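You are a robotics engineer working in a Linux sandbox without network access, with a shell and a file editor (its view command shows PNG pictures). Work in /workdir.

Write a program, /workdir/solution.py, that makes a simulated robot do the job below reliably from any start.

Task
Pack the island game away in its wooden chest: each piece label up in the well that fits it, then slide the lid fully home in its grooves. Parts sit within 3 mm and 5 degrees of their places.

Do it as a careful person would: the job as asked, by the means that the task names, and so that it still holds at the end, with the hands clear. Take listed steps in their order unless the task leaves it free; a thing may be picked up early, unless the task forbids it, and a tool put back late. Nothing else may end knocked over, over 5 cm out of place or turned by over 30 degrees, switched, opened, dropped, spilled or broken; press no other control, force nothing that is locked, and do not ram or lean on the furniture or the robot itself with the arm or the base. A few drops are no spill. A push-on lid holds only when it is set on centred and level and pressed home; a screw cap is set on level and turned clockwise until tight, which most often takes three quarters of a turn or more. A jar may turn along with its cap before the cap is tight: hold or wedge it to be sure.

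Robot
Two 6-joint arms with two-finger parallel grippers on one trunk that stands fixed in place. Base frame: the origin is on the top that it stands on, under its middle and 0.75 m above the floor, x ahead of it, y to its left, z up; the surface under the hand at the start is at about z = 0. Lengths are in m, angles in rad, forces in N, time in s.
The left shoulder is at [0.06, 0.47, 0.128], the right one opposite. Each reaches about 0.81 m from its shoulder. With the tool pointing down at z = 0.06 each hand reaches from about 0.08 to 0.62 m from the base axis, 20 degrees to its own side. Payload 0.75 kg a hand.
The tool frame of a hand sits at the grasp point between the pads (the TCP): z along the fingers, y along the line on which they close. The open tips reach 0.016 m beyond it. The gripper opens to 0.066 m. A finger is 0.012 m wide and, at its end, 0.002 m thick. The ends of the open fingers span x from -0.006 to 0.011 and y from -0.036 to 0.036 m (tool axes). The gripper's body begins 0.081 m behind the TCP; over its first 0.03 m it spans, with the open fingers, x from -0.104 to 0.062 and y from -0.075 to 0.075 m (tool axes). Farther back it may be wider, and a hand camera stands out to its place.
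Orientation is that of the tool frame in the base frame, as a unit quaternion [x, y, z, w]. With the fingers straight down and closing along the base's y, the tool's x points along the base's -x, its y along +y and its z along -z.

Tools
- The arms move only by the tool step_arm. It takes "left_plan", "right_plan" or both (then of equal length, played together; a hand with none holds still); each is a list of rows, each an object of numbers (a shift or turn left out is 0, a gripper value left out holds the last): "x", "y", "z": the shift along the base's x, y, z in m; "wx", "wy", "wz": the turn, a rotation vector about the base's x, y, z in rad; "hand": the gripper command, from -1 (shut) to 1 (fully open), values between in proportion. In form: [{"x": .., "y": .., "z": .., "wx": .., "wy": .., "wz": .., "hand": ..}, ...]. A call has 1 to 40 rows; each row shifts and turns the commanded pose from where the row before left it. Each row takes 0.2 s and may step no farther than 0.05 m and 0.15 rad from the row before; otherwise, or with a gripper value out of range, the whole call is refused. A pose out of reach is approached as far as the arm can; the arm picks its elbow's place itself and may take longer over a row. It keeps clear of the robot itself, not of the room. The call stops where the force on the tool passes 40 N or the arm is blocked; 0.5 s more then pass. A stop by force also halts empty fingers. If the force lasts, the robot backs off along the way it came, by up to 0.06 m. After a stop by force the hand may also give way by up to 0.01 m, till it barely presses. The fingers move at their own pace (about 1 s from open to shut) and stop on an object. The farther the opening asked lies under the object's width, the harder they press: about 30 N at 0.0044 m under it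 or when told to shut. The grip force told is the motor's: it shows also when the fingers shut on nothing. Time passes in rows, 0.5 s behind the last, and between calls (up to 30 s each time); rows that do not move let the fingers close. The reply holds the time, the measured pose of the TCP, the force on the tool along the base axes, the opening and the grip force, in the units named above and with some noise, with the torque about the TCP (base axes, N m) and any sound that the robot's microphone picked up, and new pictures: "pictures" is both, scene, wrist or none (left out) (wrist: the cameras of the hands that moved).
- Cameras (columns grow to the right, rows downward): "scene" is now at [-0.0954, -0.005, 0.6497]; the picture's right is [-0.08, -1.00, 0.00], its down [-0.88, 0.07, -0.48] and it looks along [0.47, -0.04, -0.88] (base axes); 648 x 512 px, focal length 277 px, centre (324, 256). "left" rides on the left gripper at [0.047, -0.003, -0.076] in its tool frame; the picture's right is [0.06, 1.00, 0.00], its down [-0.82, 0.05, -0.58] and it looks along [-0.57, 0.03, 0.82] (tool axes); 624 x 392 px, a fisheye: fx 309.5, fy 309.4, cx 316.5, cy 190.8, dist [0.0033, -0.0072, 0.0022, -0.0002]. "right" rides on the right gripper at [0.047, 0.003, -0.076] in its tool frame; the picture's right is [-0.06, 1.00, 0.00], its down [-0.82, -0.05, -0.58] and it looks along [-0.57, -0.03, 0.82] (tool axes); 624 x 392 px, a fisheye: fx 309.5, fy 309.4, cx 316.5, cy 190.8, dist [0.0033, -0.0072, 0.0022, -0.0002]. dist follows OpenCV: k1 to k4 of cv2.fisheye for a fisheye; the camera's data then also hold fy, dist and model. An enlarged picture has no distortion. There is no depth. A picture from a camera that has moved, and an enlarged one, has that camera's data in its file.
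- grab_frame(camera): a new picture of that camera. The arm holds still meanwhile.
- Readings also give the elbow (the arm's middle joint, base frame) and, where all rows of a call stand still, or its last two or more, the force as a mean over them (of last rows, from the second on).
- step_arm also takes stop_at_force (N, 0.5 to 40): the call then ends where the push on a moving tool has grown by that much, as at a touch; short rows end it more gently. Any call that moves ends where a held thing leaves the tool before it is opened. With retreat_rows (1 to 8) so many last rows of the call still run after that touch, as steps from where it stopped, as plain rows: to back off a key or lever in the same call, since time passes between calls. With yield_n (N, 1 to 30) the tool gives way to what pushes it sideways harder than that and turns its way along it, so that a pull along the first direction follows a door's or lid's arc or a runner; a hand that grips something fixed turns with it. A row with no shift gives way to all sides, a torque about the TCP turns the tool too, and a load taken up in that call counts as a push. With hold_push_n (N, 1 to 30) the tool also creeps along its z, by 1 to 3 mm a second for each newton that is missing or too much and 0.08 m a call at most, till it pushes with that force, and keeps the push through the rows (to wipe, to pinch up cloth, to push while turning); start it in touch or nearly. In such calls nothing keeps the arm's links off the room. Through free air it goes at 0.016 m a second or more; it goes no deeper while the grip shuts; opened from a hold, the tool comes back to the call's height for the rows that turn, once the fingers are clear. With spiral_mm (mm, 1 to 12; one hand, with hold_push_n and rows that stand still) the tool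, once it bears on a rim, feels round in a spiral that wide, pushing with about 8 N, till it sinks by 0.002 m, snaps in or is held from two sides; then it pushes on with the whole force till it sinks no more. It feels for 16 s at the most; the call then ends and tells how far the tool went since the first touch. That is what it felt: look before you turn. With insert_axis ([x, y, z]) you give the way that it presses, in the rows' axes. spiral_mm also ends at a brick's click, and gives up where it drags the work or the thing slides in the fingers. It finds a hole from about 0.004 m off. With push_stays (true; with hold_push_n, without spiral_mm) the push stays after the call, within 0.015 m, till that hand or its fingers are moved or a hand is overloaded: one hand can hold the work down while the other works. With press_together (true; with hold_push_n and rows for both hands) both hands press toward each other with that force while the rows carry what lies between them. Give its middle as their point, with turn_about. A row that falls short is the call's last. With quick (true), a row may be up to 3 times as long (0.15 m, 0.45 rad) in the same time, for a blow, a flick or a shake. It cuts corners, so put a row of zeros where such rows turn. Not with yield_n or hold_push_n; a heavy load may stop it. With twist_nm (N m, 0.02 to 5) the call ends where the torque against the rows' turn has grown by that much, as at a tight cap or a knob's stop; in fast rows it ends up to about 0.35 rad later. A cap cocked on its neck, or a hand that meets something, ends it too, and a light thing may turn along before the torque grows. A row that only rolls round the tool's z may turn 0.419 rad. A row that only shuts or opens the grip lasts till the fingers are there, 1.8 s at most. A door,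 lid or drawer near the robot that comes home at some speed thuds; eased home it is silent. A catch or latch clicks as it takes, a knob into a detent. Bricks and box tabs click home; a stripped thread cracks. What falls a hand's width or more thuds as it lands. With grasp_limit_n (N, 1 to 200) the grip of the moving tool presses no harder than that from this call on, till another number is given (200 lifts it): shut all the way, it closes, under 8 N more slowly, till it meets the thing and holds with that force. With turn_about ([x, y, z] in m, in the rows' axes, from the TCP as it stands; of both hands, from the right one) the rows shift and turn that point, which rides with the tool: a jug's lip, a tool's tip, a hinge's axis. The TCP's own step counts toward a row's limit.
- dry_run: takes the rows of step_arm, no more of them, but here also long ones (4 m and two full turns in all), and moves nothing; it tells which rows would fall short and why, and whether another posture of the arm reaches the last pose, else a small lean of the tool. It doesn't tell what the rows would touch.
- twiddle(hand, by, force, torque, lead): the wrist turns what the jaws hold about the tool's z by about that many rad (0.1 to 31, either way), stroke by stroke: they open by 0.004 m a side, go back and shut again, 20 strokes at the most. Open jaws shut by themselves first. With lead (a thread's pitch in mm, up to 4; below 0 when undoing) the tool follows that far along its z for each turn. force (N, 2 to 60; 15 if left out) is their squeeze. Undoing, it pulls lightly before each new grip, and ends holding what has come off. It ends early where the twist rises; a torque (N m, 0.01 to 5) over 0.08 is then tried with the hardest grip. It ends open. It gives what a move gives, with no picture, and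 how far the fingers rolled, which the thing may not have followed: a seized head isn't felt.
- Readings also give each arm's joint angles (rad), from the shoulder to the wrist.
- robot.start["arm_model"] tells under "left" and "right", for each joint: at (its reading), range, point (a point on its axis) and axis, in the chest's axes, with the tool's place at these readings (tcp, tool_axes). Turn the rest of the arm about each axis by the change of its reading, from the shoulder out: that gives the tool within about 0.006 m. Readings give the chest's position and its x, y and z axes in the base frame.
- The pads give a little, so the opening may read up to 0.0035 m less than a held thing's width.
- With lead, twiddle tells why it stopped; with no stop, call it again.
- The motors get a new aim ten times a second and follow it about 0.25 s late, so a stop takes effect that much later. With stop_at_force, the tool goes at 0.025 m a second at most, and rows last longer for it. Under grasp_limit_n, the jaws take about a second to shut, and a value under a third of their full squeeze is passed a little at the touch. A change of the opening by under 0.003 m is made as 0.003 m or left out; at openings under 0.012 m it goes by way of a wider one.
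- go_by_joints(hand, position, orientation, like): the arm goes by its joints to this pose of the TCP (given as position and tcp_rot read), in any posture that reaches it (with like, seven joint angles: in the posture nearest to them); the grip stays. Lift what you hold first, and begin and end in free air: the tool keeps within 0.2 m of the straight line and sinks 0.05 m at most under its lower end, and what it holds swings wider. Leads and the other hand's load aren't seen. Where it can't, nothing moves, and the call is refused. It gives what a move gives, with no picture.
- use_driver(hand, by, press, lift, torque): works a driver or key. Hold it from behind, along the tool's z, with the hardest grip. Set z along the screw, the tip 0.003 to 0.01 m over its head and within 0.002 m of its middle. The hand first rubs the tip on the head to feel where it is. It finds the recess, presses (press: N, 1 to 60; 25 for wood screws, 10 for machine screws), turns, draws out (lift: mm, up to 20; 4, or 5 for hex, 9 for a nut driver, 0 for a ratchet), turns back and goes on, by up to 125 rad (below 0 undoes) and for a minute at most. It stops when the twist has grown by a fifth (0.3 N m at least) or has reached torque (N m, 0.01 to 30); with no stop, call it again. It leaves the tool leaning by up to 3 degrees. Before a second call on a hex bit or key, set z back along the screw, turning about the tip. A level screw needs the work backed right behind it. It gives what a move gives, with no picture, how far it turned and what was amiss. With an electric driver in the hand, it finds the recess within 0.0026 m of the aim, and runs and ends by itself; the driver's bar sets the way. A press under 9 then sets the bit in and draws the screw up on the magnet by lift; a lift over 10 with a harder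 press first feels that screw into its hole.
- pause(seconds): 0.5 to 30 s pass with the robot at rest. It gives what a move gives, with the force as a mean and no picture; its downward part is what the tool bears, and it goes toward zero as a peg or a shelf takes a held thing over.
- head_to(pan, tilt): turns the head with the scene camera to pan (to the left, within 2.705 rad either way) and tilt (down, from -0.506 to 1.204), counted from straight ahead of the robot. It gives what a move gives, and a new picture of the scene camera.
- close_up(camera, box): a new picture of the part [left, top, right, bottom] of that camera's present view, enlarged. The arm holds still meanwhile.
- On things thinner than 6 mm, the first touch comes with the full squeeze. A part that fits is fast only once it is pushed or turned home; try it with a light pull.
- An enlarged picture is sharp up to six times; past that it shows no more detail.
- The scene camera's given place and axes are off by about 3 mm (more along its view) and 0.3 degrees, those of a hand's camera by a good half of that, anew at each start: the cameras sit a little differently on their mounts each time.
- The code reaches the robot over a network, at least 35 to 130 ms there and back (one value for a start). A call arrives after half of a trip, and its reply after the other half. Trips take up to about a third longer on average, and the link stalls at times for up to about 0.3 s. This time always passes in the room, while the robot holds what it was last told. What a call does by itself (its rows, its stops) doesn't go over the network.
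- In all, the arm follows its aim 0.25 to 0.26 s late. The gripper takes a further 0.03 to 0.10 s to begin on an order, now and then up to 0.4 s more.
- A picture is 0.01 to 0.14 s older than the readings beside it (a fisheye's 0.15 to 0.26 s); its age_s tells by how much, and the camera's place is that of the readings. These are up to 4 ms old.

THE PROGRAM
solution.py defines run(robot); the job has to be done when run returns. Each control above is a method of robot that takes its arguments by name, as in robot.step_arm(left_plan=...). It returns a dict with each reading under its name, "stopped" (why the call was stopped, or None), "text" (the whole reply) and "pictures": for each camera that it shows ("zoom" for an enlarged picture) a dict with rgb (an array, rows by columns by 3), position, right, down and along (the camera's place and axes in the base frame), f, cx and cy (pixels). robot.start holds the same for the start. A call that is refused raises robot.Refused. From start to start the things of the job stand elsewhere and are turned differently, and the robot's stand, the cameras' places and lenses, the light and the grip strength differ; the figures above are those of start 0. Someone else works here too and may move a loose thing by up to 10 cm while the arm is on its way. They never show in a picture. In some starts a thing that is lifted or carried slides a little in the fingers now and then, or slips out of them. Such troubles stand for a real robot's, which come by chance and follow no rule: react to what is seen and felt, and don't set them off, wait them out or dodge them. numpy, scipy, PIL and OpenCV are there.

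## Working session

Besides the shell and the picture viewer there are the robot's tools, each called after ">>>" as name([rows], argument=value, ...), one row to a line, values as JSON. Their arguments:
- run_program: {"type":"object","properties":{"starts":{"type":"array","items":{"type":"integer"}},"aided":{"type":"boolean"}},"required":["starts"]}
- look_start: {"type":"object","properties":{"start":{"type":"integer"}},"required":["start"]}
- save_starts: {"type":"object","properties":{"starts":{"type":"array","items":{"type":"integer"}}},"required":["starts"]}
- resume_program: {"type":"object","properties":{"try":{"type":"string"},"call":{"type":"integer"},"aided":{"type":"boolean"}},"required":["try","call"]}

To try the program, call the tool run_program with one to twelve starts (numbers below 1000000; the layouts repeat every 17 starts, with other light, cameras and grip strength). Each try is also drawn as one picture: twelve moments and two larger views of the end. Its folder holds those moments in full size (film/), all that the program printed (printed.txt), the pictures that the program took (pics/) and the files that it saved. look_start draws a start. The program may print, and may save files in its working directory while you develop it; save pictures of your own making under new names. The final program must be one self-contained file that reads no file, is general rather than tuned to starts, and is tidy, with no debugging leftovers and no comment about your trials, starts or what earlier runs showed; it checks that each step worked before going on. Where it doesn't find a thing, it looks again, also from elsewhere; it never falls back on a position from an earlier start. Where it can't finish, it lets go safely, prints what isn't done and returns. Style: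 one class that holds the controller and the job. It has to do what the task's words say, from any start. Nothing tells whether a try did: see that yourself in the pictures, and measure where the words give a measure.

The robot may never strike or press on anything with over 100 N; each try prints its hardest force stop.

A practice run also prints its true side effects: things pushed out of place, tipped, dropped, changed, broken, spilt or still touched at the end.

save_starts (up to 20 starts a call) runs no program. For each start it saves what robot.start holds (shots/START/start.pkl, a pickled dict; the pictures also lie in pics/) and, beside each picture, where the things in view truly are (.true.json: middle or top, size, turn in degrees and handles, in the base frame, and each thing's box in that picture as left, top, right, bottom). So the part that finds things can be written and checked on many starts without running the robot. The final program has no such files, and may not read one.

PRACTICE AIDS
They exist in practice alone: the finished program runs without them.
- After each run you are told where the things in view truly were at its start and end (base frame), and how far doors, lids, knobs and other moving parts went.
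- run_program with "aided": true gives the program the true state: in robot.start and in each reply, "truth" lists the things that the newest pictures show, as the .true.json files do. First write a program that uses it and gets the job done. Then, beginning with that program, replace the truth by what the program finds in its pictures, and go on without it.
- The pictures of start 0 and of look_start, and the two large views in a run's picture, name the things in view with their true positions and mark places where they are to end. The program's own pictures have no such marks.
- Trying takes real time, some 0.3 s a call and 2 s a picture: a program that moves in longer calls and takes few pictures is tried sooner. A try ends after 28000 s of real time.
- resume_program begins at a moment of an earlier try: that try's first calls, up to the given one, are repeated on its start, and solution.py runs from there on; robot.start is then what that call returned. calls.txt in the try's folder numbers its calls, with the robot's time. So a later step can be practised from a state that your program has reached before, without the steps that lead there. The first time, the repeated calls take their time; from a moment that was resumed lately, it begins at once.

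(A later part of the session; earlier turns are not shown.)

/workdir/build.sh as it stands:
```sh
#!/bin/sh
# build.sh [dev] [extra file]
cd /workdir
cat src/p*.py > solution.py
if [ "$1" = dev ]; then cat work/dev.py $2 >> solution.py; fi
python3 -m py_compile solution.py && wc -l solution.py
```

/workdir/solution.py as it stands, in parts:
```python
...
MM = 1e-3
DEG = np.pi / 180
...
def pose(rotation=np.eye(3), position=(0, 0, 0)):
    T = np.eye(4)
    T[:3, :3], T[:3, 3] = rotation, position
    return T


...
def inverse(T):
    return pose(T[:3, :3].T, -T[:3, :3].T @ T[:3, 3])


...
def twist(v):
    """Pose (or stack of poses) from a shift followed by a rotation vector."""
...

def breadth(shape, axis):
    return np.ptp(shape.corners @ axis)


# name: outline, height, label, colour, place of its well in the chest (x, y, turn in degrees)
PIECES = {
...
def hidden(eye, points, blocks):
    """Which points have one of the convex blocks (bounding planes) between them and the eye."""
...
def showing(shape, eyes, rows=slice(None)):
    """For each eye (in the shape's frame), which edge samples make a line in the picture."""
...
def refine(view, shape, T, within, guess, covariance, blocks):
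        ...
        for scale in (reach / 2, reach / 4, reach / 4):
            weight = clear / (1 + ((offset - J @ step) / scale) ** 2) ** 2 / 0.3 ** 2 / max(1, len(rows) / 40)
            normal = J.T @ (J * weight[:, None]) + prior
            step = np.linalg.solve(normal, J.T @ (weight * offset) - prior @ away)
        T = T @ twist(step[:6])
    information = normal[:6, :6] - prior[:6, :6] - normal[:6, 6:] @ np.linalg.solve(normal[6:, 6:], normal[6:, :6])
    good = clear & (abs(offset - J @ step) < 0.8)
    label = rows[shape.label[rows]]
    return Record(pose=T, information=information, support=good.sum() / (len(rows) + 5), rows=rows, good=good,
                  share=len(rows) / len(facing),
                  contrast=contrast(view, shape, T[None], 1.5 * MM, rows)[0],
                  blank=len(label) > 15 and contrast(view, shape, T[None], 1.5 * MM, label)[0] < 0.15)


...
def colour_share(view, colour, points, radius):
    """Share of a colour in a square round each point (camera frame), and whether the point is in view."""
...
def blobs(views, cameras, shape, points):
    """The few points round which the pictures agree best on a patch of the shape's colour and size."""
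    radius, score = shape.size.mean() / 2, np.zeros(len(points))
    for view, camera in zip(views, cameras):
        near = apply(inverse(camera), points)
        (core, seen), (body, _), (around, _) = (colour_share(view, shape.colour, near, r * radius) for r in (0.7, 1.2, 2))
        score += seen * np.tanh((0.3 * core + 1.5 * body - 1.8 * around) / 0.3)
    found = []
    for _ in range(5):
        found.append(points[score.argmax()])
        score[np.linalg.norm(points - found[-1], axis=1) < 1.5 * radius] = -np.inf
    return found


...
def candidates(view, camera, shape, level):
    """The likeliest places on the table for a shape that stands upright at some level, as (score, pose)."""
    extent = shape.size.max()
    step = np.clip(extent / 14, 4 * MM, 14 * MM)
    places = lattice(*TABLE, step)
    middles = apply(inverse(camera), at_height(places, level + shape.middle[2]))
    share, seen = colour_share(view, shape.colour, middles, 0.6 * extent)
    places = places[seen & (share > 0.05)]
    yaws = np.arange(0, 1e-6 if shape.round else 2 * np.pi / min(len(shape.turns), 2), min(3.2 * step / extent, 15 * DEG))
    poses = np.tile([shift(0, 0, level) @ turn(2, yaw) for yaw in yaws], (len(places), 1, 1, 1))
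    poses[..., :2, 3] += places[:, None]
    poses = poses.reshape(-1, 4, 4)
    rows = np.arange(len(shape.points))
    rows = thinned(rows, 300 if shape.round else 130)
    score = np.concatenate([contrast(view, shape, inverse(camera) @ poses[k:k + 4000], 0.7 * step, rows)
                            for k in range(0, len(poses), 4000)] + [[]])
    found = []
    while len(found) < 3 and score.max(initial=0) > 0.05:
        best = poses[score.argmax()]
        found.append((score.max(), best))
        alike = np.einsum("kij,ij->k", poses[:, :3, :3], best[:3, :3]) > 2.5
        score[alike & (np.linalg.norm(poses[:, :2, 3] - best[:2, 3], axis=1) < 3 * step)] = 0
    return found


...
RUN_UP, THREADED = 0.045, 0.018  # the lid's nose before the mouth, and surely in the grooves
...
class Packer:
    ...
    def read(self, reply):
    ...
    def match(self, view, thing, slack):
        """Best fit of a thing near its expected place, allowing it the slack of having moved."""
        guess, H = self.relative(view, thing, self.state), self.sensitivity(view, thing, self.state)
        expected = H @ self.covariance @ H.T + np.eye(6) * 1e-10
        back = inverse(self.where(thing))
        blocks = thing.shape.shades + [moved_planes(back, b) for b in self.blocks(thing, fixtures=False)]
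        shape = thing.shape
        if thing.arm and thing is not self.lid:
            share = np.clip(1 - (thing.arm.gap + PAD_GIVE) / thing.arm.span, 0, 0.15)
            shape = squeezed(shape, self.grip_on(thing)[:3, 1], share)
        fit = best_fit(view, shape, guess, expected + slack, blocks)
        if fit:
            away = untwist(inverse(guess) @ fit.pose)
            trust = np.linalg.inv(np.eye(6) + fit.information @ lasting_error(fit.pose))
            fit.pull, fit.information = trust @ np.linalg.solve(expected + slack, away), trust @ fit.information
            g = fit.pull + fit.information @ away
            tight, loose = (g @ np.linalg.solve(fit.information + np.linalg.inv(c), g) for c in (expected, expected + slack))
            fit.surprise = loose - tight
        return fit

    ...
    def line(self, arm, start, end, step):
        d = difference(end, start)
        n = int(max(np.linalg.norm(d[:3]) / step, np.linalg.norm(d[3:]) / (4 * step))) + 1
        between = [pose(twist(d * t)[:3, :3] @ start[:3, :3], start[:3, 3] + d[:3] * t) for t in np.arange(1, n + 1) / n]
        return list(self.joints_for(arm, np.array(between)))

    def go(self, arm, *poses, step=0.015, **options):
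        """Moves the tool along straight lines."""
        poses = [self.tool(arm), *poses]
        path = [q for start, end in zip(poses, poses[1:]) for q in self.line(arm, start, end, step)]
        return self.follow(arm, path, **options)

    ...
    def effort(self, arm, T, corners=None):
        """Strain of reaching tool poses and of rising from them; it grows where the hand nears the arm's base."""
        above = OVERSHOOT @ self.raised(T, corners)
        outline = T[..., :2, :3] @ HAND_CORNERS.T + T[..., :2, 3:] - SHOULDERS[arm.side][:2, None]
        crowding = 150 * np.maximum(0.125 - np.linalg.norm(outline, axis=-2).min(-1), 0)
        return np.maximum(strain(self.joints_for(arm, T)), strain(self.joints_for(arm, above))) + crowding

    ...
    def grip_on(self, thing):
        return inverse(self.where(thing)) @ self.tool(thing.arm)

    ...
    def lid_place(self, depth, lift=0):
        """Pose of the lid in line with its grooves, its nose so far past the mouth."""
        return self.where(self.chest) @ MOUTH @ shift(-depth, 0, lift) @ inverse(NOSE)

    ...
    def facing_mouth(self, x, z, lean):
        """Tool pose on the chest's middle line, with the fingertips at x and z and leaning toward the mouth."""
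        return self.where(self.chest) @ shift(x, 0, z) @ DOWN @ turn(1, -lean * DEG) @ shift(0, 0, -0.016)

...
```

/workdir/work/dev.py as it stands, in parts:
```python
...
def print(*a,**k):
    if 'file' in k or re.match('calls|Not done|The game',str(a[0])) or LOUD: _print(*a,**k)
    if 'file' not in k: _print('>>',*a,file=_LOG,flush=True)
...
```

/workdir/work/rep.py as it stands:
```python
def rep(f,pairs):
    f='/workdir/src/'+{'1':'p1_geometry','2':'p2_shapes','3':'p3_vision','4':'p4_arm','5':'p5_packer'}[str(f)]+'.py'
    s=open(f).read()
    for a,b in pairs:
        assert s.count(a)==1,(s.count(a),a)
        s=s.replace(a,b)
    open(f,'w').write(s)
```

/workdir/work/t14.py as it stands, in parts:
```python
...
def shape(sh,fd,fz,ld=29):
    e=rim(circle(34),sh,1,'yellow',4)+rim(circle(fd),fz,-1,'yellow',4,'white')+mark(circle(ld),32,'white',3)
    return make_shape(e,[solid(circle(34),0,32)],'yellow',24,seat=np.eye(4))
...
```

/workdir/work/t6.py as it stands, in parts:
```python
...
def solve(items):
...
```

```bash
cd /workdir && sed -n 481,960p src/p5_packer.py
```

```text
    def free_spots(self, piece):
        """Bare, level places away from other things, as points on the table or on a tray."""
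        radius = np.linalg.norm(piece.shape.size[:2]) / 2
        to_camera = inverse(self.camera(self.overview))
        disc = np.vstack([at_height(circle(2 * r), 0) for r in np.linspace(0, radius + 0.012, 6)])
        places, result = at_height(lattice((0.1, -0.4), (0.52, 0.4), 0.025), 0.015), []
        for x, y, _ in places[distances(places, self.blocks(piece)[1:]) > radius + 0.03]:
            row, column, _ = pixel_index(self.overview, project(self.overview, apply(to_camera, disc + (x, y, 0))))
            result += [(x, y, z) for colour, z in (("wood", 0), ("grey", 5 * MM))
                       if self.overview.maps[COLOURS.index(colour), row, column].min() > 0.4]
        return np.array(result).reshape(-1, 3)

    def stopovers(self, piece, up, known):
        """Poses to put the piece down at with one of its directions up; the next grip at each, and its cost."""
        yaws = np.array([turn(2, a * 30 * DEG) for a in range(12)])
        spots, rest = self.free_spots(piece), grounded(piece.shape, up)
        poses = (twist(np.c_[spots, 0 * spots])[:, None] @ yaws @ rest).reshape(-1, 4, 4)
        next_grips, costs = poses.copy(), np.full(len(poses), np.inf)
        for arm, option in itertools.product(self.arms, grips(piece.shape, rest)):
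            if option.cost < (1.1 if up[2] > 0.9 else 4.5) and apply(rest @ option.grip, HAND_CORNERS)[:, 2].min() > 0:
                onward = min(self.seat_cost(arm, piece, option, known),
                             STOPOVER + QUARTER_TURN * next_rest(piece.shape, option.grip)[0])
                cost = option.cost + onward + self.effort(arm, poses @ option.grip, LOAD_TIP)
                next_grips[cost < costs], costs = option.grip, np.minimum(cost, costs)
        return poses, next_grips, costs

    def best_stopover(self, arm, piece, grip, width, known):
        """Best place to put the piece down with this grip, as (cost, pose); known keeps what was worked out."""
        turns, up = next_rest(piece.shape, grip)
        if turns == np.inf:
            return np.inf, None
        if tuple(up) not in known:
            known[tuple(up)] = self.stopovers(piece, up, known)
        poses, next_grips, onward = known[tuple(up)]
        costs = STOPOVER + onward + self.effort(arm, poses @ grip, apply(inverse(grip), piece.shape.corners))
        costs += 3 * arm.troubles * self.chance.random(len(costs))
        blocks, hand = self.blocks(piece)[1:], hand_points(width + 12 * MM)
        for k in np.argsort(costs)[:200]:
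            if costs[k] < np.inf and all(clearance(apply(poses[k] @ hold, hand), blocks) > 8 * MM
                                         for hold in (grip, next_grips[k])):
                return costs[k] + (QUARTER_TURN - STOPOVER) * min(turns, 1), poses[k]
        return np.inf, None

    def best_pick(self, piece):
        """The arm, grip and finger opening that get a piece into its well most easily; None if there is none.

        After repeated failures the choice varies, so that the same grip isn't tried over and over.
        """
        T, blocks, known = self.where(piece), self.blocks(piece), {}
        options, corners = grips(piece.shape, T), apply(T, piece.shape.corners)
        poses, spread = T @ np.array([option.grip for option in options]), 5 * max(piece.tries - 1, 0)
        plans = [(option.cost + effort + spread * self.chance.random(), arm, option) for arm in self.arms
                 for option, effort in zip(options, self.effort(arm, poses, LOAD_TIP))]
        best, least = None, np.inf
        for cost, arm, option in sorted(plans, key=lambda plan: plan[0]):
            if cost >= least:
                break
            grip, turns = option.grip, next_rest(piece.shape, option.grip)[0]
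            if cost + QUARTER_TURN * turns >= least:
                continue
            gap, room = best_gap(T @ grip, option.opening, corners, blocks)
            cost += np.interp(room / MM, (-3, 0, 8), (50, 1.6, 0), left=np.inf)
            onward = self.seat_cost(arm, piece, option, known) if cost < least else np.inf
            if onward == np.inf and cost + STOPOVER + QUARTER_TURN * turns < least:
                onward = self.best_stopover(arm, piece, grip, option.opening, known)[0]
            if cost + onward < least:
                best, least = Record(**vars(option), arm=arm, gap=gap), cost + onward
        return best

    # ------------------------------------------------------------ the pieces

    def before_grip(self, thing, plan):
        return backed_off(self.where(thing) @ plan.grip, apply(self.where(thing), thing.shape.corners))

    def pick(self, thing, plan):
        arm = plan.arm
        thing.tries += 1
        self.locate(self.travel(arm, self.before_grip(thing, plan), gap=plan.gap, look=True), thing)
        free = arm.force
        self.locate(self.go(arm, self.before_grip(thing, plan), look=True, stop_at_force=TOUCH_LIMIT), thing)
        for _ in range(5):
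            if np.linalg.norm(arm.force - free) > TOUCH_LIMIT:
                raise RuntimeError(f"the hand meets something on its way to the {thing.name}")
            tool = self.tool(arm)
            error = difference(self.before_grip(thing, plan), tool)
            centred = abs(error[:3] @ tool[:3, 1]) < (plan.gap - plan.opening) / 6
            if centred and np.linalg.norm(error[:3]) < 4 * MM and np.linalg.norm(error[3:]) < 2.5 * DEG:
                break
            self.locate(self.nudge(arm, 0.8 * error, tool[:3, 3], look=True), thing)
        self.go(arm, self.where(thing) @ plan.grip, step=0.008, stop_at_force=TOUCH_LIMIT)
        if -4 * MM < difference(self.where(thing) @ plan.grip, self.tool(arm))[2] < -1.5 * MM:
            self.go(arm, self.where(thing) @ plan.grip)
        self.send(arm, [], gap=0, grasp_limit_n=200 if thing is self.lid else GRIP_FORCE)
        if not plan.width - 6 * MM < arm.gap < plan.opening + 5 * MM:
            self.send(arm, [], gap=plan.gap)
            self.lose(thing)
            raise RuntimeError(f"missed the {thing.name}")
        self.note_held(thing, plan)

    def note_held(self, thing, plan):
        """From now on the thing's place is reckoned from the hand, midway between its fingers."""
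        arm, loose = plan.arm, (plan.opening - plan.width) / MM
        thing.last, thing.tries, arm.span, arm.troubles = self.where(thing), 0, plan.width, 0
        T = inverse(self.tool(arm)) @ thing.last
        T[1, 3] -= (T @ plan.grip)[1, 3]
        between_tips = turn(0, np.pi / 2) @ shift(0, 0, -FINGER_TIP) @ T
        self.put(thing, self.tool(arm) @ T, doubt(between_tips, 1.5, 0.3 + loose / 3, 1.5 + loose, 1.5, 0), arm)

    def grip_on(self, thing):
        return inverse(self.where(thing)) @ self.tool(thing.arm)

    def check_load(self, view, thing):
        """Confirms how a thing lies in the fingers; a step can't go on if it has turned far in them."""
        before = self.where(thing)
        if not self.sight(view, thing):
            if not self.sight(view, thing, doubt(before, 4, 7, 9, 6, self.tool(thing.arm)[:3, 3])):
                raise RuntimeError(f"the {thing.name} is not seen in the hand")
        if angle_between(before[:3, 2], self.where(thing)[:3, 2]) > 10 * DEG:
            raise RuntimeError(f"the {thing.name} has turned in the fingers")

    def let_go(self, arm, spare):
        """Opens the fingers and rises straight up; gives the hand's view from there."""
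        self.send(arm, [], gap=arm.gap + spare)
        thing = arm.load
        T = self.where(thing)
        self.put(thing, T, doubt(T, 2, 2, 1, 2))
        return self.go(arm, self.raised(self.tool(arm)), step=0.01, look=True)

    def put_down(self, piece, T):
        arm = piece.arm
        self.check_load(self.travel(arm, T @ self.grip_on(piece), look=True), piece)
        self.go(arm, shift(0, 0, 8 * MM) @ T @ self.grip_on(piece))
        self.go(arm, shift(0, 0, -1 * MM) @ T @ self.grip_on(piece), step=0.005)
        view = self.let_go(arm, 12 * MM)
        self.put(piece, T, doubt(T, 4, 1.5, 0.1, 4))
        self.locate(view, piece)

    def set_down(self, arm):
        """Lowers a load by feel, however it hangs in the fingers: the lid where it lay, a piece on a free spot."""
        thing = arm.load
        if thing is self.lid:
            options = [thing.last @ self.grip_on(thing)]
        else:
            level = pose(self.tool(arm)[:3, :3])
            options = [shift(*spot) @ turn(2, angle * DEG) @ level
                       for spot in self.free_spots(thing) for angle in (0, 45, -45)]
        if options:
            ways = np.linalg.norm(np.array(options)[:, :2, 3] - self.tool(arm)[:2, 3], axis=1)
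            ways += 0.1 * arm.troubles * self.chance.random(len(ways))
            self.travel(arm, options[np.argmin(self.effort(arm, shift(0, 0, 0.03) @ options) + ways)])
        free = arm.force[2]
        for _ in range(40):
            if self.tool(arm)[2, 3] < 0.024 or arm.force[2] > free + 5:
                break
            self.nudge(arm, np.r_[-4 * MM * UP, 0, 0, 0], np.zeros(3))
        self.let_go(arm, 15 * MM)
        self.lose(thing)

    def seat_pose(self, piece, seat):
        """Where the piece belongs; a round one may keep its turn."""
        T = self.where(self.chest) @ seat
        return T @ turn(2, untwist(inverse(T) @ self.where(piece))[5]) if piece.shape.round else T

    def misfit(self, piece, seat):
        """The move that would seat the piece, how far its foot is off sideways, and the foot's highest point."""
        move, radius = difference(self.seat_pose(piece, seat), self.where(piece)), piece.shape.size[0] / 2
        tilt = np.linalg.norm(move[3:5])
        off = np.linalg.norm(move[:2]) + radius * (0.7 * abs(move[5]) + max(tilt - 1.5 * DEG, 0))
        return move, off, radius * tilt - move[2]

    def check_approach(self, view, piece):
        self.check_load(view, piece)
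        self.covariance[self.chest.slot, self.chest.slot] += doubt(np.eye(4), 0.3, 0, 0, 0.1)
        self.locate(view, self.chest)

    def land(self, piece, seat, release):
        """Steers the foot into its well in small steps, bearing on the rim only lightly; True once it is in."""
        arm, rim = piece.arm, (INSERT_TOP - WELL_FLOOR) * MM
        free, balked, looked, fingers = min(arm.force[2], 2), 0, True, self.tool(arm)[:3, 2]
        for step in range(60):
            move, off, highest = self.misfit(piece, seat)
            height, push, inside = -move[2], arm.force[2] - free, highest < rim - 1.2 * MM
            done = highest < rim - 4 * MM and (height < release + 1 * MM or push > 4)
            if done and looked:
                return True
            if angle_between(fingers, self.tool(arm)[:3, 2]) > 15 * DEG:
                break
            retreat = max(0.4 * off, 1.5 * MM)
            if push > (5 if inside else 2):
                drop = -retreat * (off > 1.2 * MM or push > 4)
                balked += 1
            elif inside:
                drop = np.clip(height - release, 0, 3 * MM)
            elif off < (0.9 + 0.01 * step) * MM:
                drop = np.clip(height - rim, 1.2 * MM, 3 * MM)
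            else:
                drop = np.clip(height - rim - off, -retreat * (off > 2 * MM), 3 * MM)
            feel = np.clip(0.2 * balked - 0.6, 0, 1.3) * MM * np.array([np.cos(0.7 * balked), np.sin(0.7 * balked)])
            sideways = np.clip(0.8 * (move[:2] + feel * (not inside)), -2.5 * MM, 2.5 * MM)
            turning = 0.6 * move[3:] * (abs(move[3:]) > np.array([0.7, 0.7, 0.2]) * DEG)
            looked = done or step % 3 == 2
            view = self.nudge(arm, np.r_[sideways, -drop, turning] * (not done), self.where(piece)[:3, 3], look=looked)
            if looked:
                self.check_approach(view, piece)
        return False

    def insert(self, piece, seat, release):
        arm = piece.arm
        self.check_approach(self.travel(arm, self.where(self.chest) @ seat @ self.grip_on(piece), look=True), piece)
        hover = shift(0, 0, (INSERT_TOP - WELL_FLOOR + 15) * MM) @ self.seat_pose(piece, seat) @ self.grip_on(piece)
        self.check_approach(self.go(arm, shift(0, 0, 0.04) @ hover, hover, step=0.01, look=True), piece)
        if not self.land(piece, seat, release):
            raise RuntimeError(f"the {piece.name} doesn't go into its well")
        view = self.let_go(arm, 5 * MM)
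        self.sight(view, self.chest)
        self.confirm_seated(view, piece)

    def sits(self, piece):
        """Whether the piece's top is where it is when the piece stands on the floor of its well."""
        T, corners = inverse(self.where(self.chest) @ piece.shape.seat) @ self.where(piece), piece.shape.corners
        top = apply(T, corners[corners[:, 2] > 0])
        return (T[2, 2] > np.cos(8 * DEG) and top[:, 2].max() < piece.shape.size[2] + 3 * MM
                and np.linalg.norm(top.mean(0)[:2]) < 2.5 * MM)

    def note_seated(self, piece):
        """From now on the piece's place is reckoned from its well, in the fitting turn nearest to its own."""
        seats = self.where(self.chest) @ piece.shape.seat @ np.array(piece.shape.turns)
        T = seats[(seats * self.where(piece)).sum((1, 2)).argmax()]
        self.put(piece, T, doubt(T, 0.6, 0.5, 0.5, 0.7), seated=True)

    def confirm_seated(self, view, piece):
        self.note_seated(piece)
        if not (self.sight(view, piece, doubt(self.where(piece), 1, 3, 2, 1)) and self.sits(piece)):
            self.lose(piece)
            raise RuntimeError(f"the {piece.name} is not seen sitting in its well")

    def pack(self, piece):
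        """One step toward having the piece in its well."""
        if not self.known(piece):
            self.find(piece)
        if not piece.arm:
            if self.where(piece)[2, 2] < -0.5 and not piece.shape.label.any():  # either end may be up
                T = self.where(piece) @ shift(0, 0, piece.shape.size[2]) @ turn(0, np.pi)
                self.put(piece, T, doubt(T, 3, 3, 2, 2))
            if self.sits(piece):
                return self.note_seated(piece)
            plan = self.best_pick(piece)
            if plan is None:
                self.lose(piece)
                raise RuntimeError(f"no way to take the {piece.name}")
            self.take_turn(plan.arm)
            self.pick(piece, plan)
        arm, grip = piece.arm, self.grip_on(piece)
        _, seat, release = self.best_seat(arm, piece, grip, arm.gap)
        if seat is not None:
            return self.insert(piece, seat, release)
        _, spot = self.best_stopover(arm, piece, grip, arm.gap, {})
        if spot is None:
            raise RuntimeError(f"no place to put the {piece.name} down")
        self.put_down(piece, spot)

    def review(self):
        """Checks from the head that what was packed still sits in its well."""
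        view = self.look_at_chest()
        for piece in self.pieces:
            if piece.seated:
                self.attempt(self.confirm_seated, view, piece)

    def look_at_chest(self):
        for arm in self.arms:
            self.park(arm)
        view = self.close_look(self.middle(self.chest), 0.14)
        self.locate(view, self.chest)
        return view

    # ------------------------------------------------------------ the lid

    def lid_place(self, depth, lift=0):
        """Pose of the lid in line with its grooves, its nose so far past the mouth."""
        return self.where(self.chest) @ MOUTH @ shift(-depth, 0, lift) @ inverse(NOSE)

    def lid_depth(self):
        """How far the lid's nose is past the mouth; very far below zero unless it lies in line with the grooves."""
        x, y, z = (inverse(self.where(self.chest) @ MOUTH) @ self.where(self.lid) @ NOSE)[:3, 3]
        return -x if abs(y) < 0.012 and abs(z) < 0.009 else min(-x, -0.03)

    def facing_mouth(self, x, z, lean):
        """Tool pose on the chest's middle line, with the fingertips at x and z and leaning toward the mouth."""
        return self.where(self.chest) @ shift(x, 0, z) @ DOWN @ turn(1, -lean * DEG) @ shift(0, 0, -0.016)

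    def find_lid(self):
        """Looks for the lid in the grooves if it was last there, then over the whole table."""
        view, T = self.look_at_chest(), self.lid.last
        if T is not None and T[2, 3] > 0.045:
            self.put(self.lid, T, doubt(T, 8, 2, 2, 2))
            if self.sight(view, self.lid, 0) and self.lid_depth() > 0:
                return
        self.survey([self.lid])
        if not self.known(self.lid):
            raise RuntimeError("the lid is not to be seen")

    def best_lid_pick(self):
        """The knob is round, so any turn of the hand will do; fingers before and behind it push best."""
        T = self.where(self.lid)
        if T[:3, 0] @ self.where(self.chest)[:3, 0] < 0:
            T = T @ turn(2, np.pi)
            self.put(self.lid, T, doubt(T, 5, 3, 1, 3))
        way = np.array([T, self.lid_place(max(self.lid_depth(), -RUN_UP)), self.lid_place(LID_TRAVEL)])
        blocks, hand, plans = self.blocks(self.lid), hand_points(0.04), []
        for arm, angle, lean in itertools.product(self.arms, np.arange(12) * 30 * DEG, (0, 15, 30)):
            grip = shift(0, 0, 0.0225) @ turn(2, angle) @ DOWN @ turn(1, -lean * DEG) @ shift(-3 * MM, 0, -1 * MM)
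            cost = self.effort(arm, way @ grip).sum() + 2 * np.cos(angle) ** 2 + (lean / 30) ** 2
            if cost < np.inf and clearance(apply(T @ grip, hand), blocks) > 0:
                plans.append(Record(cost=cost, arm=arm, grip=grip, width=0.02, opening=0.02, gap=0.04))
        if not plans:
            raise RuntimeError("no way to take the lid")
        return min(plans, key=lambda plan: plan.cost)

    def lid_engaged(self, arm):
        return arm.load is self.lid and self.known(self.chest) and self.lid_depth() > -0.01

    def back_out(self, arm):
        """Draws the lid's nose out of the mouth, if it is in it, so that the lid can be lifted."""
        if self.lid_engaged(arm):
            self.go(arm, shift(*RUN_UP * self.where(self.chest)[:3, 0]) @ self.tool(arm), step=0.008)

    def watch_lid(self, view):
        self.covariance[self.chest.slot, self.chest.slot] += doubt(np.eye(4), 0.3, 0, 0, 0.1)
        if not self.sight(view, self.chest):
            raise RuntimeError("the chest is not where it was")
        self.check_load(view, self.lid)

    def thread(self, arm, helper):
        """Steers the lid's nose into the grooves in small steps, watched from the other hand.

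        The straight run-up takes the play out of the joints, and no step goes backward.
        """
        self.back_out(arm)
        self.check_load(self.travel(arm, self.lid_place(-RUN_UP) @ self.grip_on(self.lid), look=True), self.lid)
        view = self.travel(helper, self.facing_mouth(-0.01, 0.125, 35), gap=FULL_GAP, look=True)
        self.locate(view, self.chest)
        self.check_load(view, self.lid)
        self.go(arm, *(self.lid_place(depth, 2 * MM) @ self.grip_on(self.lid) for depth in (-RUN_UP, -0.026)), step=0.008)
        chest = self.middle(self.chest)
        for step in range(45):
            if step % 3 == 0:
                self.watch_lid(self.view(self.robot.grab_frame(camera=helper.side)["pictures"][helper.side], helper))
                if self.lid_depth() > THREADED + 5 * MM:
                    return
                if np.linalg.norm(self.middle(self.chest) - chest) > 8 * MM:
                    break
            nose = self.where(self.lid) @ NOSE
            depth = -apply(inverse(self.where(self.chest) @ MOUTH), nose[:3, 3])[0]
            move = difference(self.lid_place(depth, np.interp(depth / MM, (3, 12), (2.5, 0.3)) * MM) @ NOSE, nose)
            off = np.linalg.norm(move[:3] * (0.6, 0.6, 1)) + 0.08 * abs(move[3:] @ nose[:3, 0])
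            ahead = 3.5 * MM if off < 1.6 * MM or depth > 2 * MM else np.clip(-depth - 3 * MM, 0, 3.5 * MM)
            move[:3] = np.clip(0.7 * move[:3], -2 * MM, 2 * MM) - ahead * self.where(self.chest)[:3, 0]
            self.nudge(arm, move * (1, 1, 1, 0.5, 0.5, 0.5), nose[:3, 3])
        raise RuntimeError("the lid doesn't enter its grooves")

    def slide(self, arm, helper):
        """Pushes the lid along till it goes no farther, with the other hand's fingers behind the chest."""
        lean = min((45, 35, 55, 25), key=lambda lean: self.effort(helper, self.facing_mouth(-0.125, 0.048, lean)).round())
        self.travel(helper, self.facing_mouth(-0.125, 0.048, lean), gap=FULL_GAP)
        self.go(helper, self.facing_mouth(-0.125, 0.048, lean), self.facing_mouth(-0.114, 0.048, lean), step=0.01)
        for _ in range(12):
            depth = self.lid_depth()
            goal = self.lid_place(min(depth + 0.04, LID_TRAVEL + 5 * MM), 0.3 * MM)
            self.go(arm, goal @ self.grip_on(self.lid), step=0.008)
            self.watch_lid(self.close_look((self.middle(self.chest) + self.middle(self.lid)) / 2, 0.24 - 0.45 * depth))
            if depth > LID_TRAVEL - 1.5 * MM and self.lid_depth() < depth + 0.5 * MM:
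                break
        self.go(arm, shift(*3 * MM * self.where(self.chest)[:3, 0]) @ self.tool(arm))
        self.let_go(arm, 0.02)
        self.go(helper, self.facing_mouth(-0.13, 0.048, lean))

    def close_lid(self):
        """One attempt to take the lid, thread it, slide it home and see that it is there."""
        if not self.known(self.lid):
            self.find_lid()
        if not self.lid.arm:
            plan = self.best_lid_pick()
            self.take_turn(plan.arm)
            self.pick(self.lid, plan)
        arm = self.lid.arm
        helper = next(other for other in self.arms if other is not arm)
        if self.lid_depth() < THREADED:
            self.thread(arm, helper)
        self.slide(arm, helper)
        view, T = self.look_at_chest(), self.lid_place(self.lid_depth())
        self.put(self.lid, T, doubt(T, 3, 0.3, 0.2, 0.5))
        if not self.sight(view, self.lid):
            self.lose(self.lid)
            raise RuntimeError("the lid is not seen in its grooves")
        if self.lid_depth() < LID_TRAVEL - 2 * MM:
            raise RuntimeError("the lid is not home")
        self.closed = True

    # ------------------------------------------------------------ the whole job

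    def attempt(self, step, *arguments):
        """Runs a step with the chest's place known, and regroups if it goes wrong."""
        try:
            if not self.known(self.chest):
                self.survey([self.chest])
            if not self.known(self.chest):
                raise RuntimeError("the chest is not to be seen")
            step(*arguments)
        except (RuntimeError, self.robot.Refused) as trouble:
            print(trouble)
            for arm in self.arms:
                self.safely(self.regroup, arm)

    def safely(self, step, arm):
        try:
            step(arm)
        except (RuntimeError, self.robot.Refused) as trouble:
            print(trouble)

    def regroup(self, arm):
        """Notes a lost load and gets the hand clear; a grip that gives trouble again is given up."""
        if arm.parked:
            return
        self.send(arm, [], rest=4)
        if arm.load and arm.gap < arm.span - 7 * MM:
            self.lose(arm.load)
        arm.troubles += 1
        if arm.load and arm.troubles > 2:
            self.release(arm)
        elif not self.lid_engaged(arm):
            self.go(arm, self.raised(self.tool(arm), self.load_corners(arm)))
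        elif self.lid_depth() < THREADED:
            self.back_out(arm)

    def release(self, arm):
        if self.lid_engaged(arm) and self.lid_depth() > THREADED:
            self.let_go(arm, 0.02)
            self.lose(self.lid)
        elif arm.load:
            self.back_out(arm)
            self.set_down(arm)

    def packed(self):
        return all(piece.seated for piece in self.pieces)

    def work(self):
        self.safely(self.survey, self.things)
        for _ in range(3):
            for piece in self.pieces:
                for _ in range(9):
                    if not piece.seated:
                        self.attempt(self.pack, piece)
                if piece.arm:
                    self.safely(self.release, piece.arm)
            self.attempt(self.review)
            if self.packed():
                break
        for _ in range(7):
            if self.packed() and not self.closed:
                self.attempt(self.close_lid)
        for arm in self.arms:
            self.safely(self.release, arm)
        for arm in self.arms:
            self.safely(self.park, arm)
        undone = [f"the {piece.name} is not in its well" for piece in self.pieces if not piece.seated]
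        undone += ["the lid is not home"] * (not self.closed)
        print("Not done: " + "; ".join(undone) if undone else "The game is packed and the lid is home.")


def run(robot):
    Packer(robot).work()
```

```bash
cd /workdir && cp -r src /tmp/src_024 && ./build.sh && python3 - <<'E'
import re,ast
s=open('solution.py').read()
t=ast.parse(s)
names=set()
for n in ast.walk(t):
    if isinstance(n,ast.FunctionDef): names.add(n.name)
    if isinstance(n,ast.Name) and isinstance(n.ctx,ast.Store): names.add(n.id)
    if isinstance(n,ast.keyword) and n.arg: names.add(n.arg)
    if isinstance(n,ast.Attribute) and isinstance(n.ctx,ast.Store): names.add(n.attr)
for n in sorted(names):
    c=len(re.findall(r'\b'+n+r'\b',s))
    if c<2: print(n,c)
E
grep -n "\.good\|\.rows" solution.py work/dev.py; cat work/rep.py; python3 -m pyflakes solution.py 2>&1 | head
```

```text
1587 solution.py
__init__ 1
borderMode 1
breadth 1
grasp_limit_n 1
initial 1
keepdims 1
maxsize 1
work/dev.py:44:            s.say('  see',view.arm.side if view.arm else 'head',thing.name,'held' if thing.arm else '','OK' if ok else 'FAIL','sup %.2f con %.2f n%d surp %.0f'%(f.support,f.contrast,len(f.rows),f.surprise),'inn',d[:3]*1e3,d[3:]/DEG,s.true_error(thing))
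work/dev.py:47:            for u,gd in zip(project(view,apply(f.pose,thing.shape.points[f.rows])),f.good):
def rep(f,pairs):
    f='/workdir/src/'+{'1':'p1_geometry','2':'p2_shapes','3':'p3_vision','4':'p4_arm','5':'p5_packer'}[str(f)]+'.py'
    s=open(f).read()
    for a,b in pairs:
        assert s.count(a)==1,(s.count(a),a)
        s=s.replace(a,b)
    open(f,'w').write(s)
python3.13: No module named pyflakes
```

```bash
cd /workdir && cat work/dev.py && cat work/judge.py
```

```text
# ================= development wrapper =================
import pickle, time, traceback, re
LOUD=False
np.set_printoptions(precision=1,suppress=True,linewidth=200)
_TN={'chest':'wooden game chest','lid':'sliding lid'}
_LOG=open('dev.txt','w')
_print=print
def print(*a,**k):
    if 'file' in k or re.match('calls|Not done|The game',str(a[0])) or LOUD: _print(*a,**k)
    if 'file' not in k: _print('>>',*a,file=_LOG,flush=True)
class _Rec:
    def __init__(s,robot):
        s._r=robot; s.start=robot.start; s.Refused=robot.Refused; s.log=[]; s.n=0; s.truth={}; s.keep('start',{},robot.start)
    def keep(s,name,kw,r):
        q=dict(r); q['pictures']={k:{a:b for a,b in p.items() if a!='rgb'} for k,p in r.get('pictures',{}).items()}
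        s.log.append((s.n,name,kw,q)); s.last=r
        for t in r.get('truth',None) or []: s.truth[t['name']]=t
        if 'left_position' in r: s.t=r['t']
    def __getattr__(s,name):
        f=getattr(s._r,name)
        def call(**kw):
            r=f(**kw); s.n+=1; s.keep(name,kw,r)
            if r.get('stopped'): print('#%d STOPPED'%s.n,r['stopped'])
            for k in r:
                if 'sound' in k or 'heard' in k: print('#%d'%s.n,k,r[k])
            return r
        return call
class Dev(Packer):
    quiet=False
    def say(s,*a): print('#%d t%.0f'%(s.robot.n,s.robot.t),*a,file=_LOG,flush=True)
    def match(s,view,thing,slack):
        f=super().match(view,thing,slack); s.lastfit=f; return f
    def true_error(s,thing):
        t=s.robot.truth.get(_TN.get(thing.name,thing.name))
        if not t or thing.base is None: return ''
        T=s.where(thing); e=(apply(T,thing.shape.middle)-t['centre'])*1e3
        return 'vs truth %s tilt %s'%(e,t['tilt'])
    def sight(s,view,thing,slack=None):
        g=s.relative(view,thing,s.state); ok=super().sight(view,thing,slack); f=s.lastfit
        if f:
            d=difference(s.camera(view)@f.pose,s.camera(view)@g)
            s.say('  see',view.arm.side if view.arm else 'head',thing.name,'held' if thing.arm else '','OK' if ok else 'FAIL','sup %.2f con %.2f n%d surp %.0f'%(f.support,f.contrast,len(f.rows),f.surprise),'inn',d[:3]*1e3,d[3:]/DEG,s.true_error(thing))
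            if not hasattr(view,'im'):
                view.im=view.lens['rgb'][:,:,::-1].copy(); view.no=s.robot.n
            for u,gd in zip(project(view,apply(f.pose,thing.shape.points[f.rows])),f.good):
                cv2.circle(view.im,(int(round(u[0]*16)),int(round(u[1]*16))),14,(0,255,0) if gd else (0,0,255),-1,cv2.LINE_AA,4)
            if view.arm or not ok or thing.arm or thing.seated or thing is s.lid: cv2.imwrite('v%03d.jpg'%view.no,view.im,[cv2.IMWRITE_JPEG_QUALITY,90])
        else: s.say('  see',thing.name,'NOTHING')
        return ok
    def misfit(s,piece,seat):
        r=super().misfit(piece,seat); m=r[0]
        s.say('  misfit off %.2f h %.1f tilt %.1f'%(r[1]*1e3,-m[2]*1e3,np.linalg.norm(m[3:5])/DEG),'xy %.2f %.2f yaw %.2f'%(m[0]*1e3,m[1]*1e3,m[5]/DEG),'F',np.array(s.robot.last.get(piece.arm.side+'_wrist_force',[0])) if piece.arm else ''); return r
    def pick(s,thing,plan):
        s.say('PICK',thing.name,plan.arm.side,'lean %.0f'%(np.arcsin(np.clip(-(s.where(thing)@plan.grip)[2,0],-1,1))/DEG),'roll %.0f'%(np.arcsin((s.where(thing)@plan.grip)[2,1])/DEG),'w %.0f/%.0f/%.0f cost %.1f onward %.1f'%(plan.width*1e3,plan.opening*1e3,plan.gap*1e3,plan.cost,getattr(plan,'onward',0)),'q',s.joints_for(plan.arm,s.where(thing)@plan.grip))
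        super().pick(thing,plan); g=s.grip_on(thing); s.say('  held gap %.1f force'%(plan.arm.gap*1e3),s.robot.last[plan.arm.side+'_gripper_force'],'grip err',untwist(inverse(plan.grip)@inverse(thing.last)@s.tool(plan.arm))*np.r_[[1e3]*3,[1/DEG]*3])
    def insert(s,piece,seat,release):
        s.say('INSERT',piece.name,'release %.0f'%(release*1e3),'q',s.joints_for(piece.arm,s.where(s.chest)@seat@s.grip_on(piece))); super().insert(piece,seat,release)
        s.say('  DONE',piece.name,untwist(inverse(seat)@inverse(s.where(s.chest))@s.where(piece))*np.r_[[1e3]*3,[1/DEG]*3])
    def put_down(s,piece,T):
        s.say('PUT DOWN',piece.name,T[:3,3]*1e3); super().put_down(piece,T)
    def lid_line(s,tag):
        s.say('  '+tag,'e',untwist(inverse(s.where(s.chest)@MOUTH)@s.where(s.lid)@NOSE)*np.r_[[1e3]*3,[1/DEG]*3],'F',[a.force for a in s.arms])
    def nudge(s,arm,*a,**k):
        if arm.load is s.lid: s.lid_line('thread')
        return super().nudge(arm,*a,**k)
    def watch_lid(s,view):
        super().watch_lid(view)
        if not view.arm: s.lid_line('slide')
    def identify(s,views,piece,*a):
        ok=super().identify(views,piece,*a); s.say('IDENTIFY',piece.name,len(views),ok,s.true_error(piece),'est tilt %.0f'%(np.arccos(np.clip(s.where(piece)[2,2],-1,1))/DEG) if ok else ''); return ok
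    def set_down(s,arm):
        s.say('SET DOWN',arm.load.name); super().set_down(arm)
    def review(s):
        s.say('REVIEW'); super().review()
    def survey(s,things):
        s.say('SURVEY',[t.name for t in things]); super().survey(things)
def run(robot):
    r=_Rec(robot); t0=time.time(); p=Dev(r)
    try: p.work()
    except Exception: traceback.print_exc(file=__import__('sys').stdout)
    finally:
        for a in p.arms: p.say(a.side,'offsets',p.state[a.slot]/DEG,'mount',p.state[a.mount]*1e3)
        print('calls',r.n,'real %.0f s'%(time.time()-t0),'seated',sum(q.seated for q in p.pieces)); pickle.dump(r.log,open('log.pkl','wb'))
"""judge.py RUNPREFIX: margins and trouble lines"""
import sys,glob,re
import numpy as np
for d in sorted(glob.glob('/workdir/runs/%s_start*'%sys.argv[1])):
    last=''; steps={}; fmax={}; thread=0; slideF=0; out=[]; weak=[]
    for l in open(d+'/dev.txt'):
        m=re.search(r'(PICK|INSERT|PUT DOWN|SET DOWN|REVIEW) ?(\w*)',l)
        if m: last=m.group(0); name=m.group(2)
        if 'misfit' in l:
            steps[name]=steps.get(name,0)+1; F=re.findall(r'-?\d+\.\d*',l.split('F')[-1]); fmax[name]=max(fmax.get(name,0),float(F[2]))
        if 'thread e' in l: thread+=1
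        if 'slide e' in l: depth=l.split('e [')[1].split()[0]
        if 'FAIL' in l: weak.append(' '.join(l.split()[:1]+l.split()[3:10]))
        if (l.startswith('>>') and not re.search('STOPPED|calls|is packed',l)) or re.search('IDENTIFY|DISLODGE|PUT DOWN|SET DOWN',l) and len(sys.argv)>3: out.append('   [%s] %s'%(last,re.sub(r'the commanded pose.*|\(the readings.*|, approached.*','',l.strip())[:130]))
    print('==',d.split('/')[-1],' '.join('%s %d/%.0fN'%(k,steps[k],fmax[k]) for k in steps),'thread',thread,'depth',locals().get('depth'))
    import collections; cnt=collections.Counter(out)
    if out: print('\n'.join(k+(' x%d'%v if v>1 else '') for k,v in list(cnt.items())[:30]))
    if weak and len(sys.argv)>2: print('   weak:',weak[:8])
```

```bash
cd /workdir && python3 - <<'E'
exec(open('/workdir/work/rep.py').read())
rep(2,[('''def breadth(shape, axis):
    return np.ptp(shape.corners @ axis)


''','')])
rep(3,[('''        (core, seen), (body, _), (around, _) = (colour_share(view, shape.colour, near, r * radius) for r in (0.7, 1.2, 2))
''','''        (core, seen), (body, _), (around, _) = (colour_share(view, shape.colour, near, size * radius)
                                                for size in (0.7, 1.2, 2))
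'''),
('''    yaws = np.arange(0, 1e-6 if shape.round else 2 * np.pi / min(len(shape.turns), 2), min(3.2 * step / extent, 15 * DEG))
''','''    period = 1e-6 if shape.round else 2 * np.pi / min(len(shape.turns), 2)
    yaws = np.arange(0, period, min(3.2 * step / extent, 15 * DEG))
'''),
('''    return Record(pose=T, information=information, support=good.sum() / (len(rows) + 5), rows=rows, good=good,
                  share=len(rows) / len(facing),
                  contrast=contrast(view, shape, T[None], 1.5 * MM, rows)[0],
''','''    return Record(pose=T, information=information, support=good.sum() / (len(rows) + 5),
                  share=len(rows) / len(facing), contrast=contrast(view, shape, T[None], 1.5 * MM, rows)[0],
''')])
rep(5,[('''            tight, loose = (g @ np.linalg.solve(fit.information + np.linalg.inv(c), g) for c in (expected, expected + slack))
''','''            tight, loose = (g @ np.linalg.solve(fit.information + np.linalg.inv(covariance), g)
                            for covariance in (expected, expected + slack))
'''),
('''        between = [pose(twist(d * t)[:3, :3] @ start[:3, :3], start[:3, 3] + d[:3] * t) for t in np.arange(1, n + 1) / n]
''','''        shares = np.arange(1, n + 1) / n
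        between = [pose(twist(d * t)[:3, :3] @ start[:3, :3], start[:3, 3] + d[:3] * t) for t in shares]
'''),
('''        self.go(arm, *(self.lid_place(depth, 2 * MM) @ self.grip_on(self.lid) for depth in (-RUN_UP, -0.026)), step=0.008)
''','''        run_up = [self.lid_place(depth, 2 * MM) @ self.grip_on(self.lid) for depth in (-RUN_UP, -0.026)]
        self.go(arm, *run_up, step=0.008)
'''),
('''        lean = min((45, 35, 55, 25), key=lambda lean: self.effort(helper, self.facing_mouth(-0.125, 0.048, lean)).round())
''','''        lean = min((45, 35, 55, 25),
                   key=lambda lean: self.effort(helper, self.facing_mouth(-0.125, 0.048, lean)).round())
''')])
s=open('work/dev.py').read()
s=s.replace("class _Rec:","""_refine=refine
def refine(view,shape,T,within,guess,covariance,blocks):
    f=_refine(view,shape,T,within,guess,covariance,blocks)
    if f:
        eye=inverse(f.pose)[:3,3]; fac=np.flatnonzero(showing(shape,eye[None])[0]); f.rows=fac[~hidden(eye,shape.points[fac],blocks)]; f.good=np.ones(len(f.rows),bool)
    return f
class _Rec:""")
open('work/dev.py','w').write(s)
E
./build.sh && awk 'length>120 {print FILENAME": "FNR": "length}' solution.py; grep -n "print(" solution.py; grep -n "open(\|import " solution.py; tail -5 solution.py
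```

```text
1588 solution.py
1527:            print(trouble)
1535:            print(trouble)
1584:        print("Not done: " + "; ".join(undone) if undone else "The game is packed and the lid is home.")
2:import functools
3:import itertools
4:from types import SimpleNamespace as Record
6:import cv2
7:import numpy as np
8:from scipy.linalg import block_diag
9:from scipy.spatial import ConvexHull
10:from scipy.spatial.transform import Rotation
        print("Not done: " + "; ".join(undone) if undone else "The game is packed and the lid is home.")


def run(robot):
    Packer(robot).work()
```

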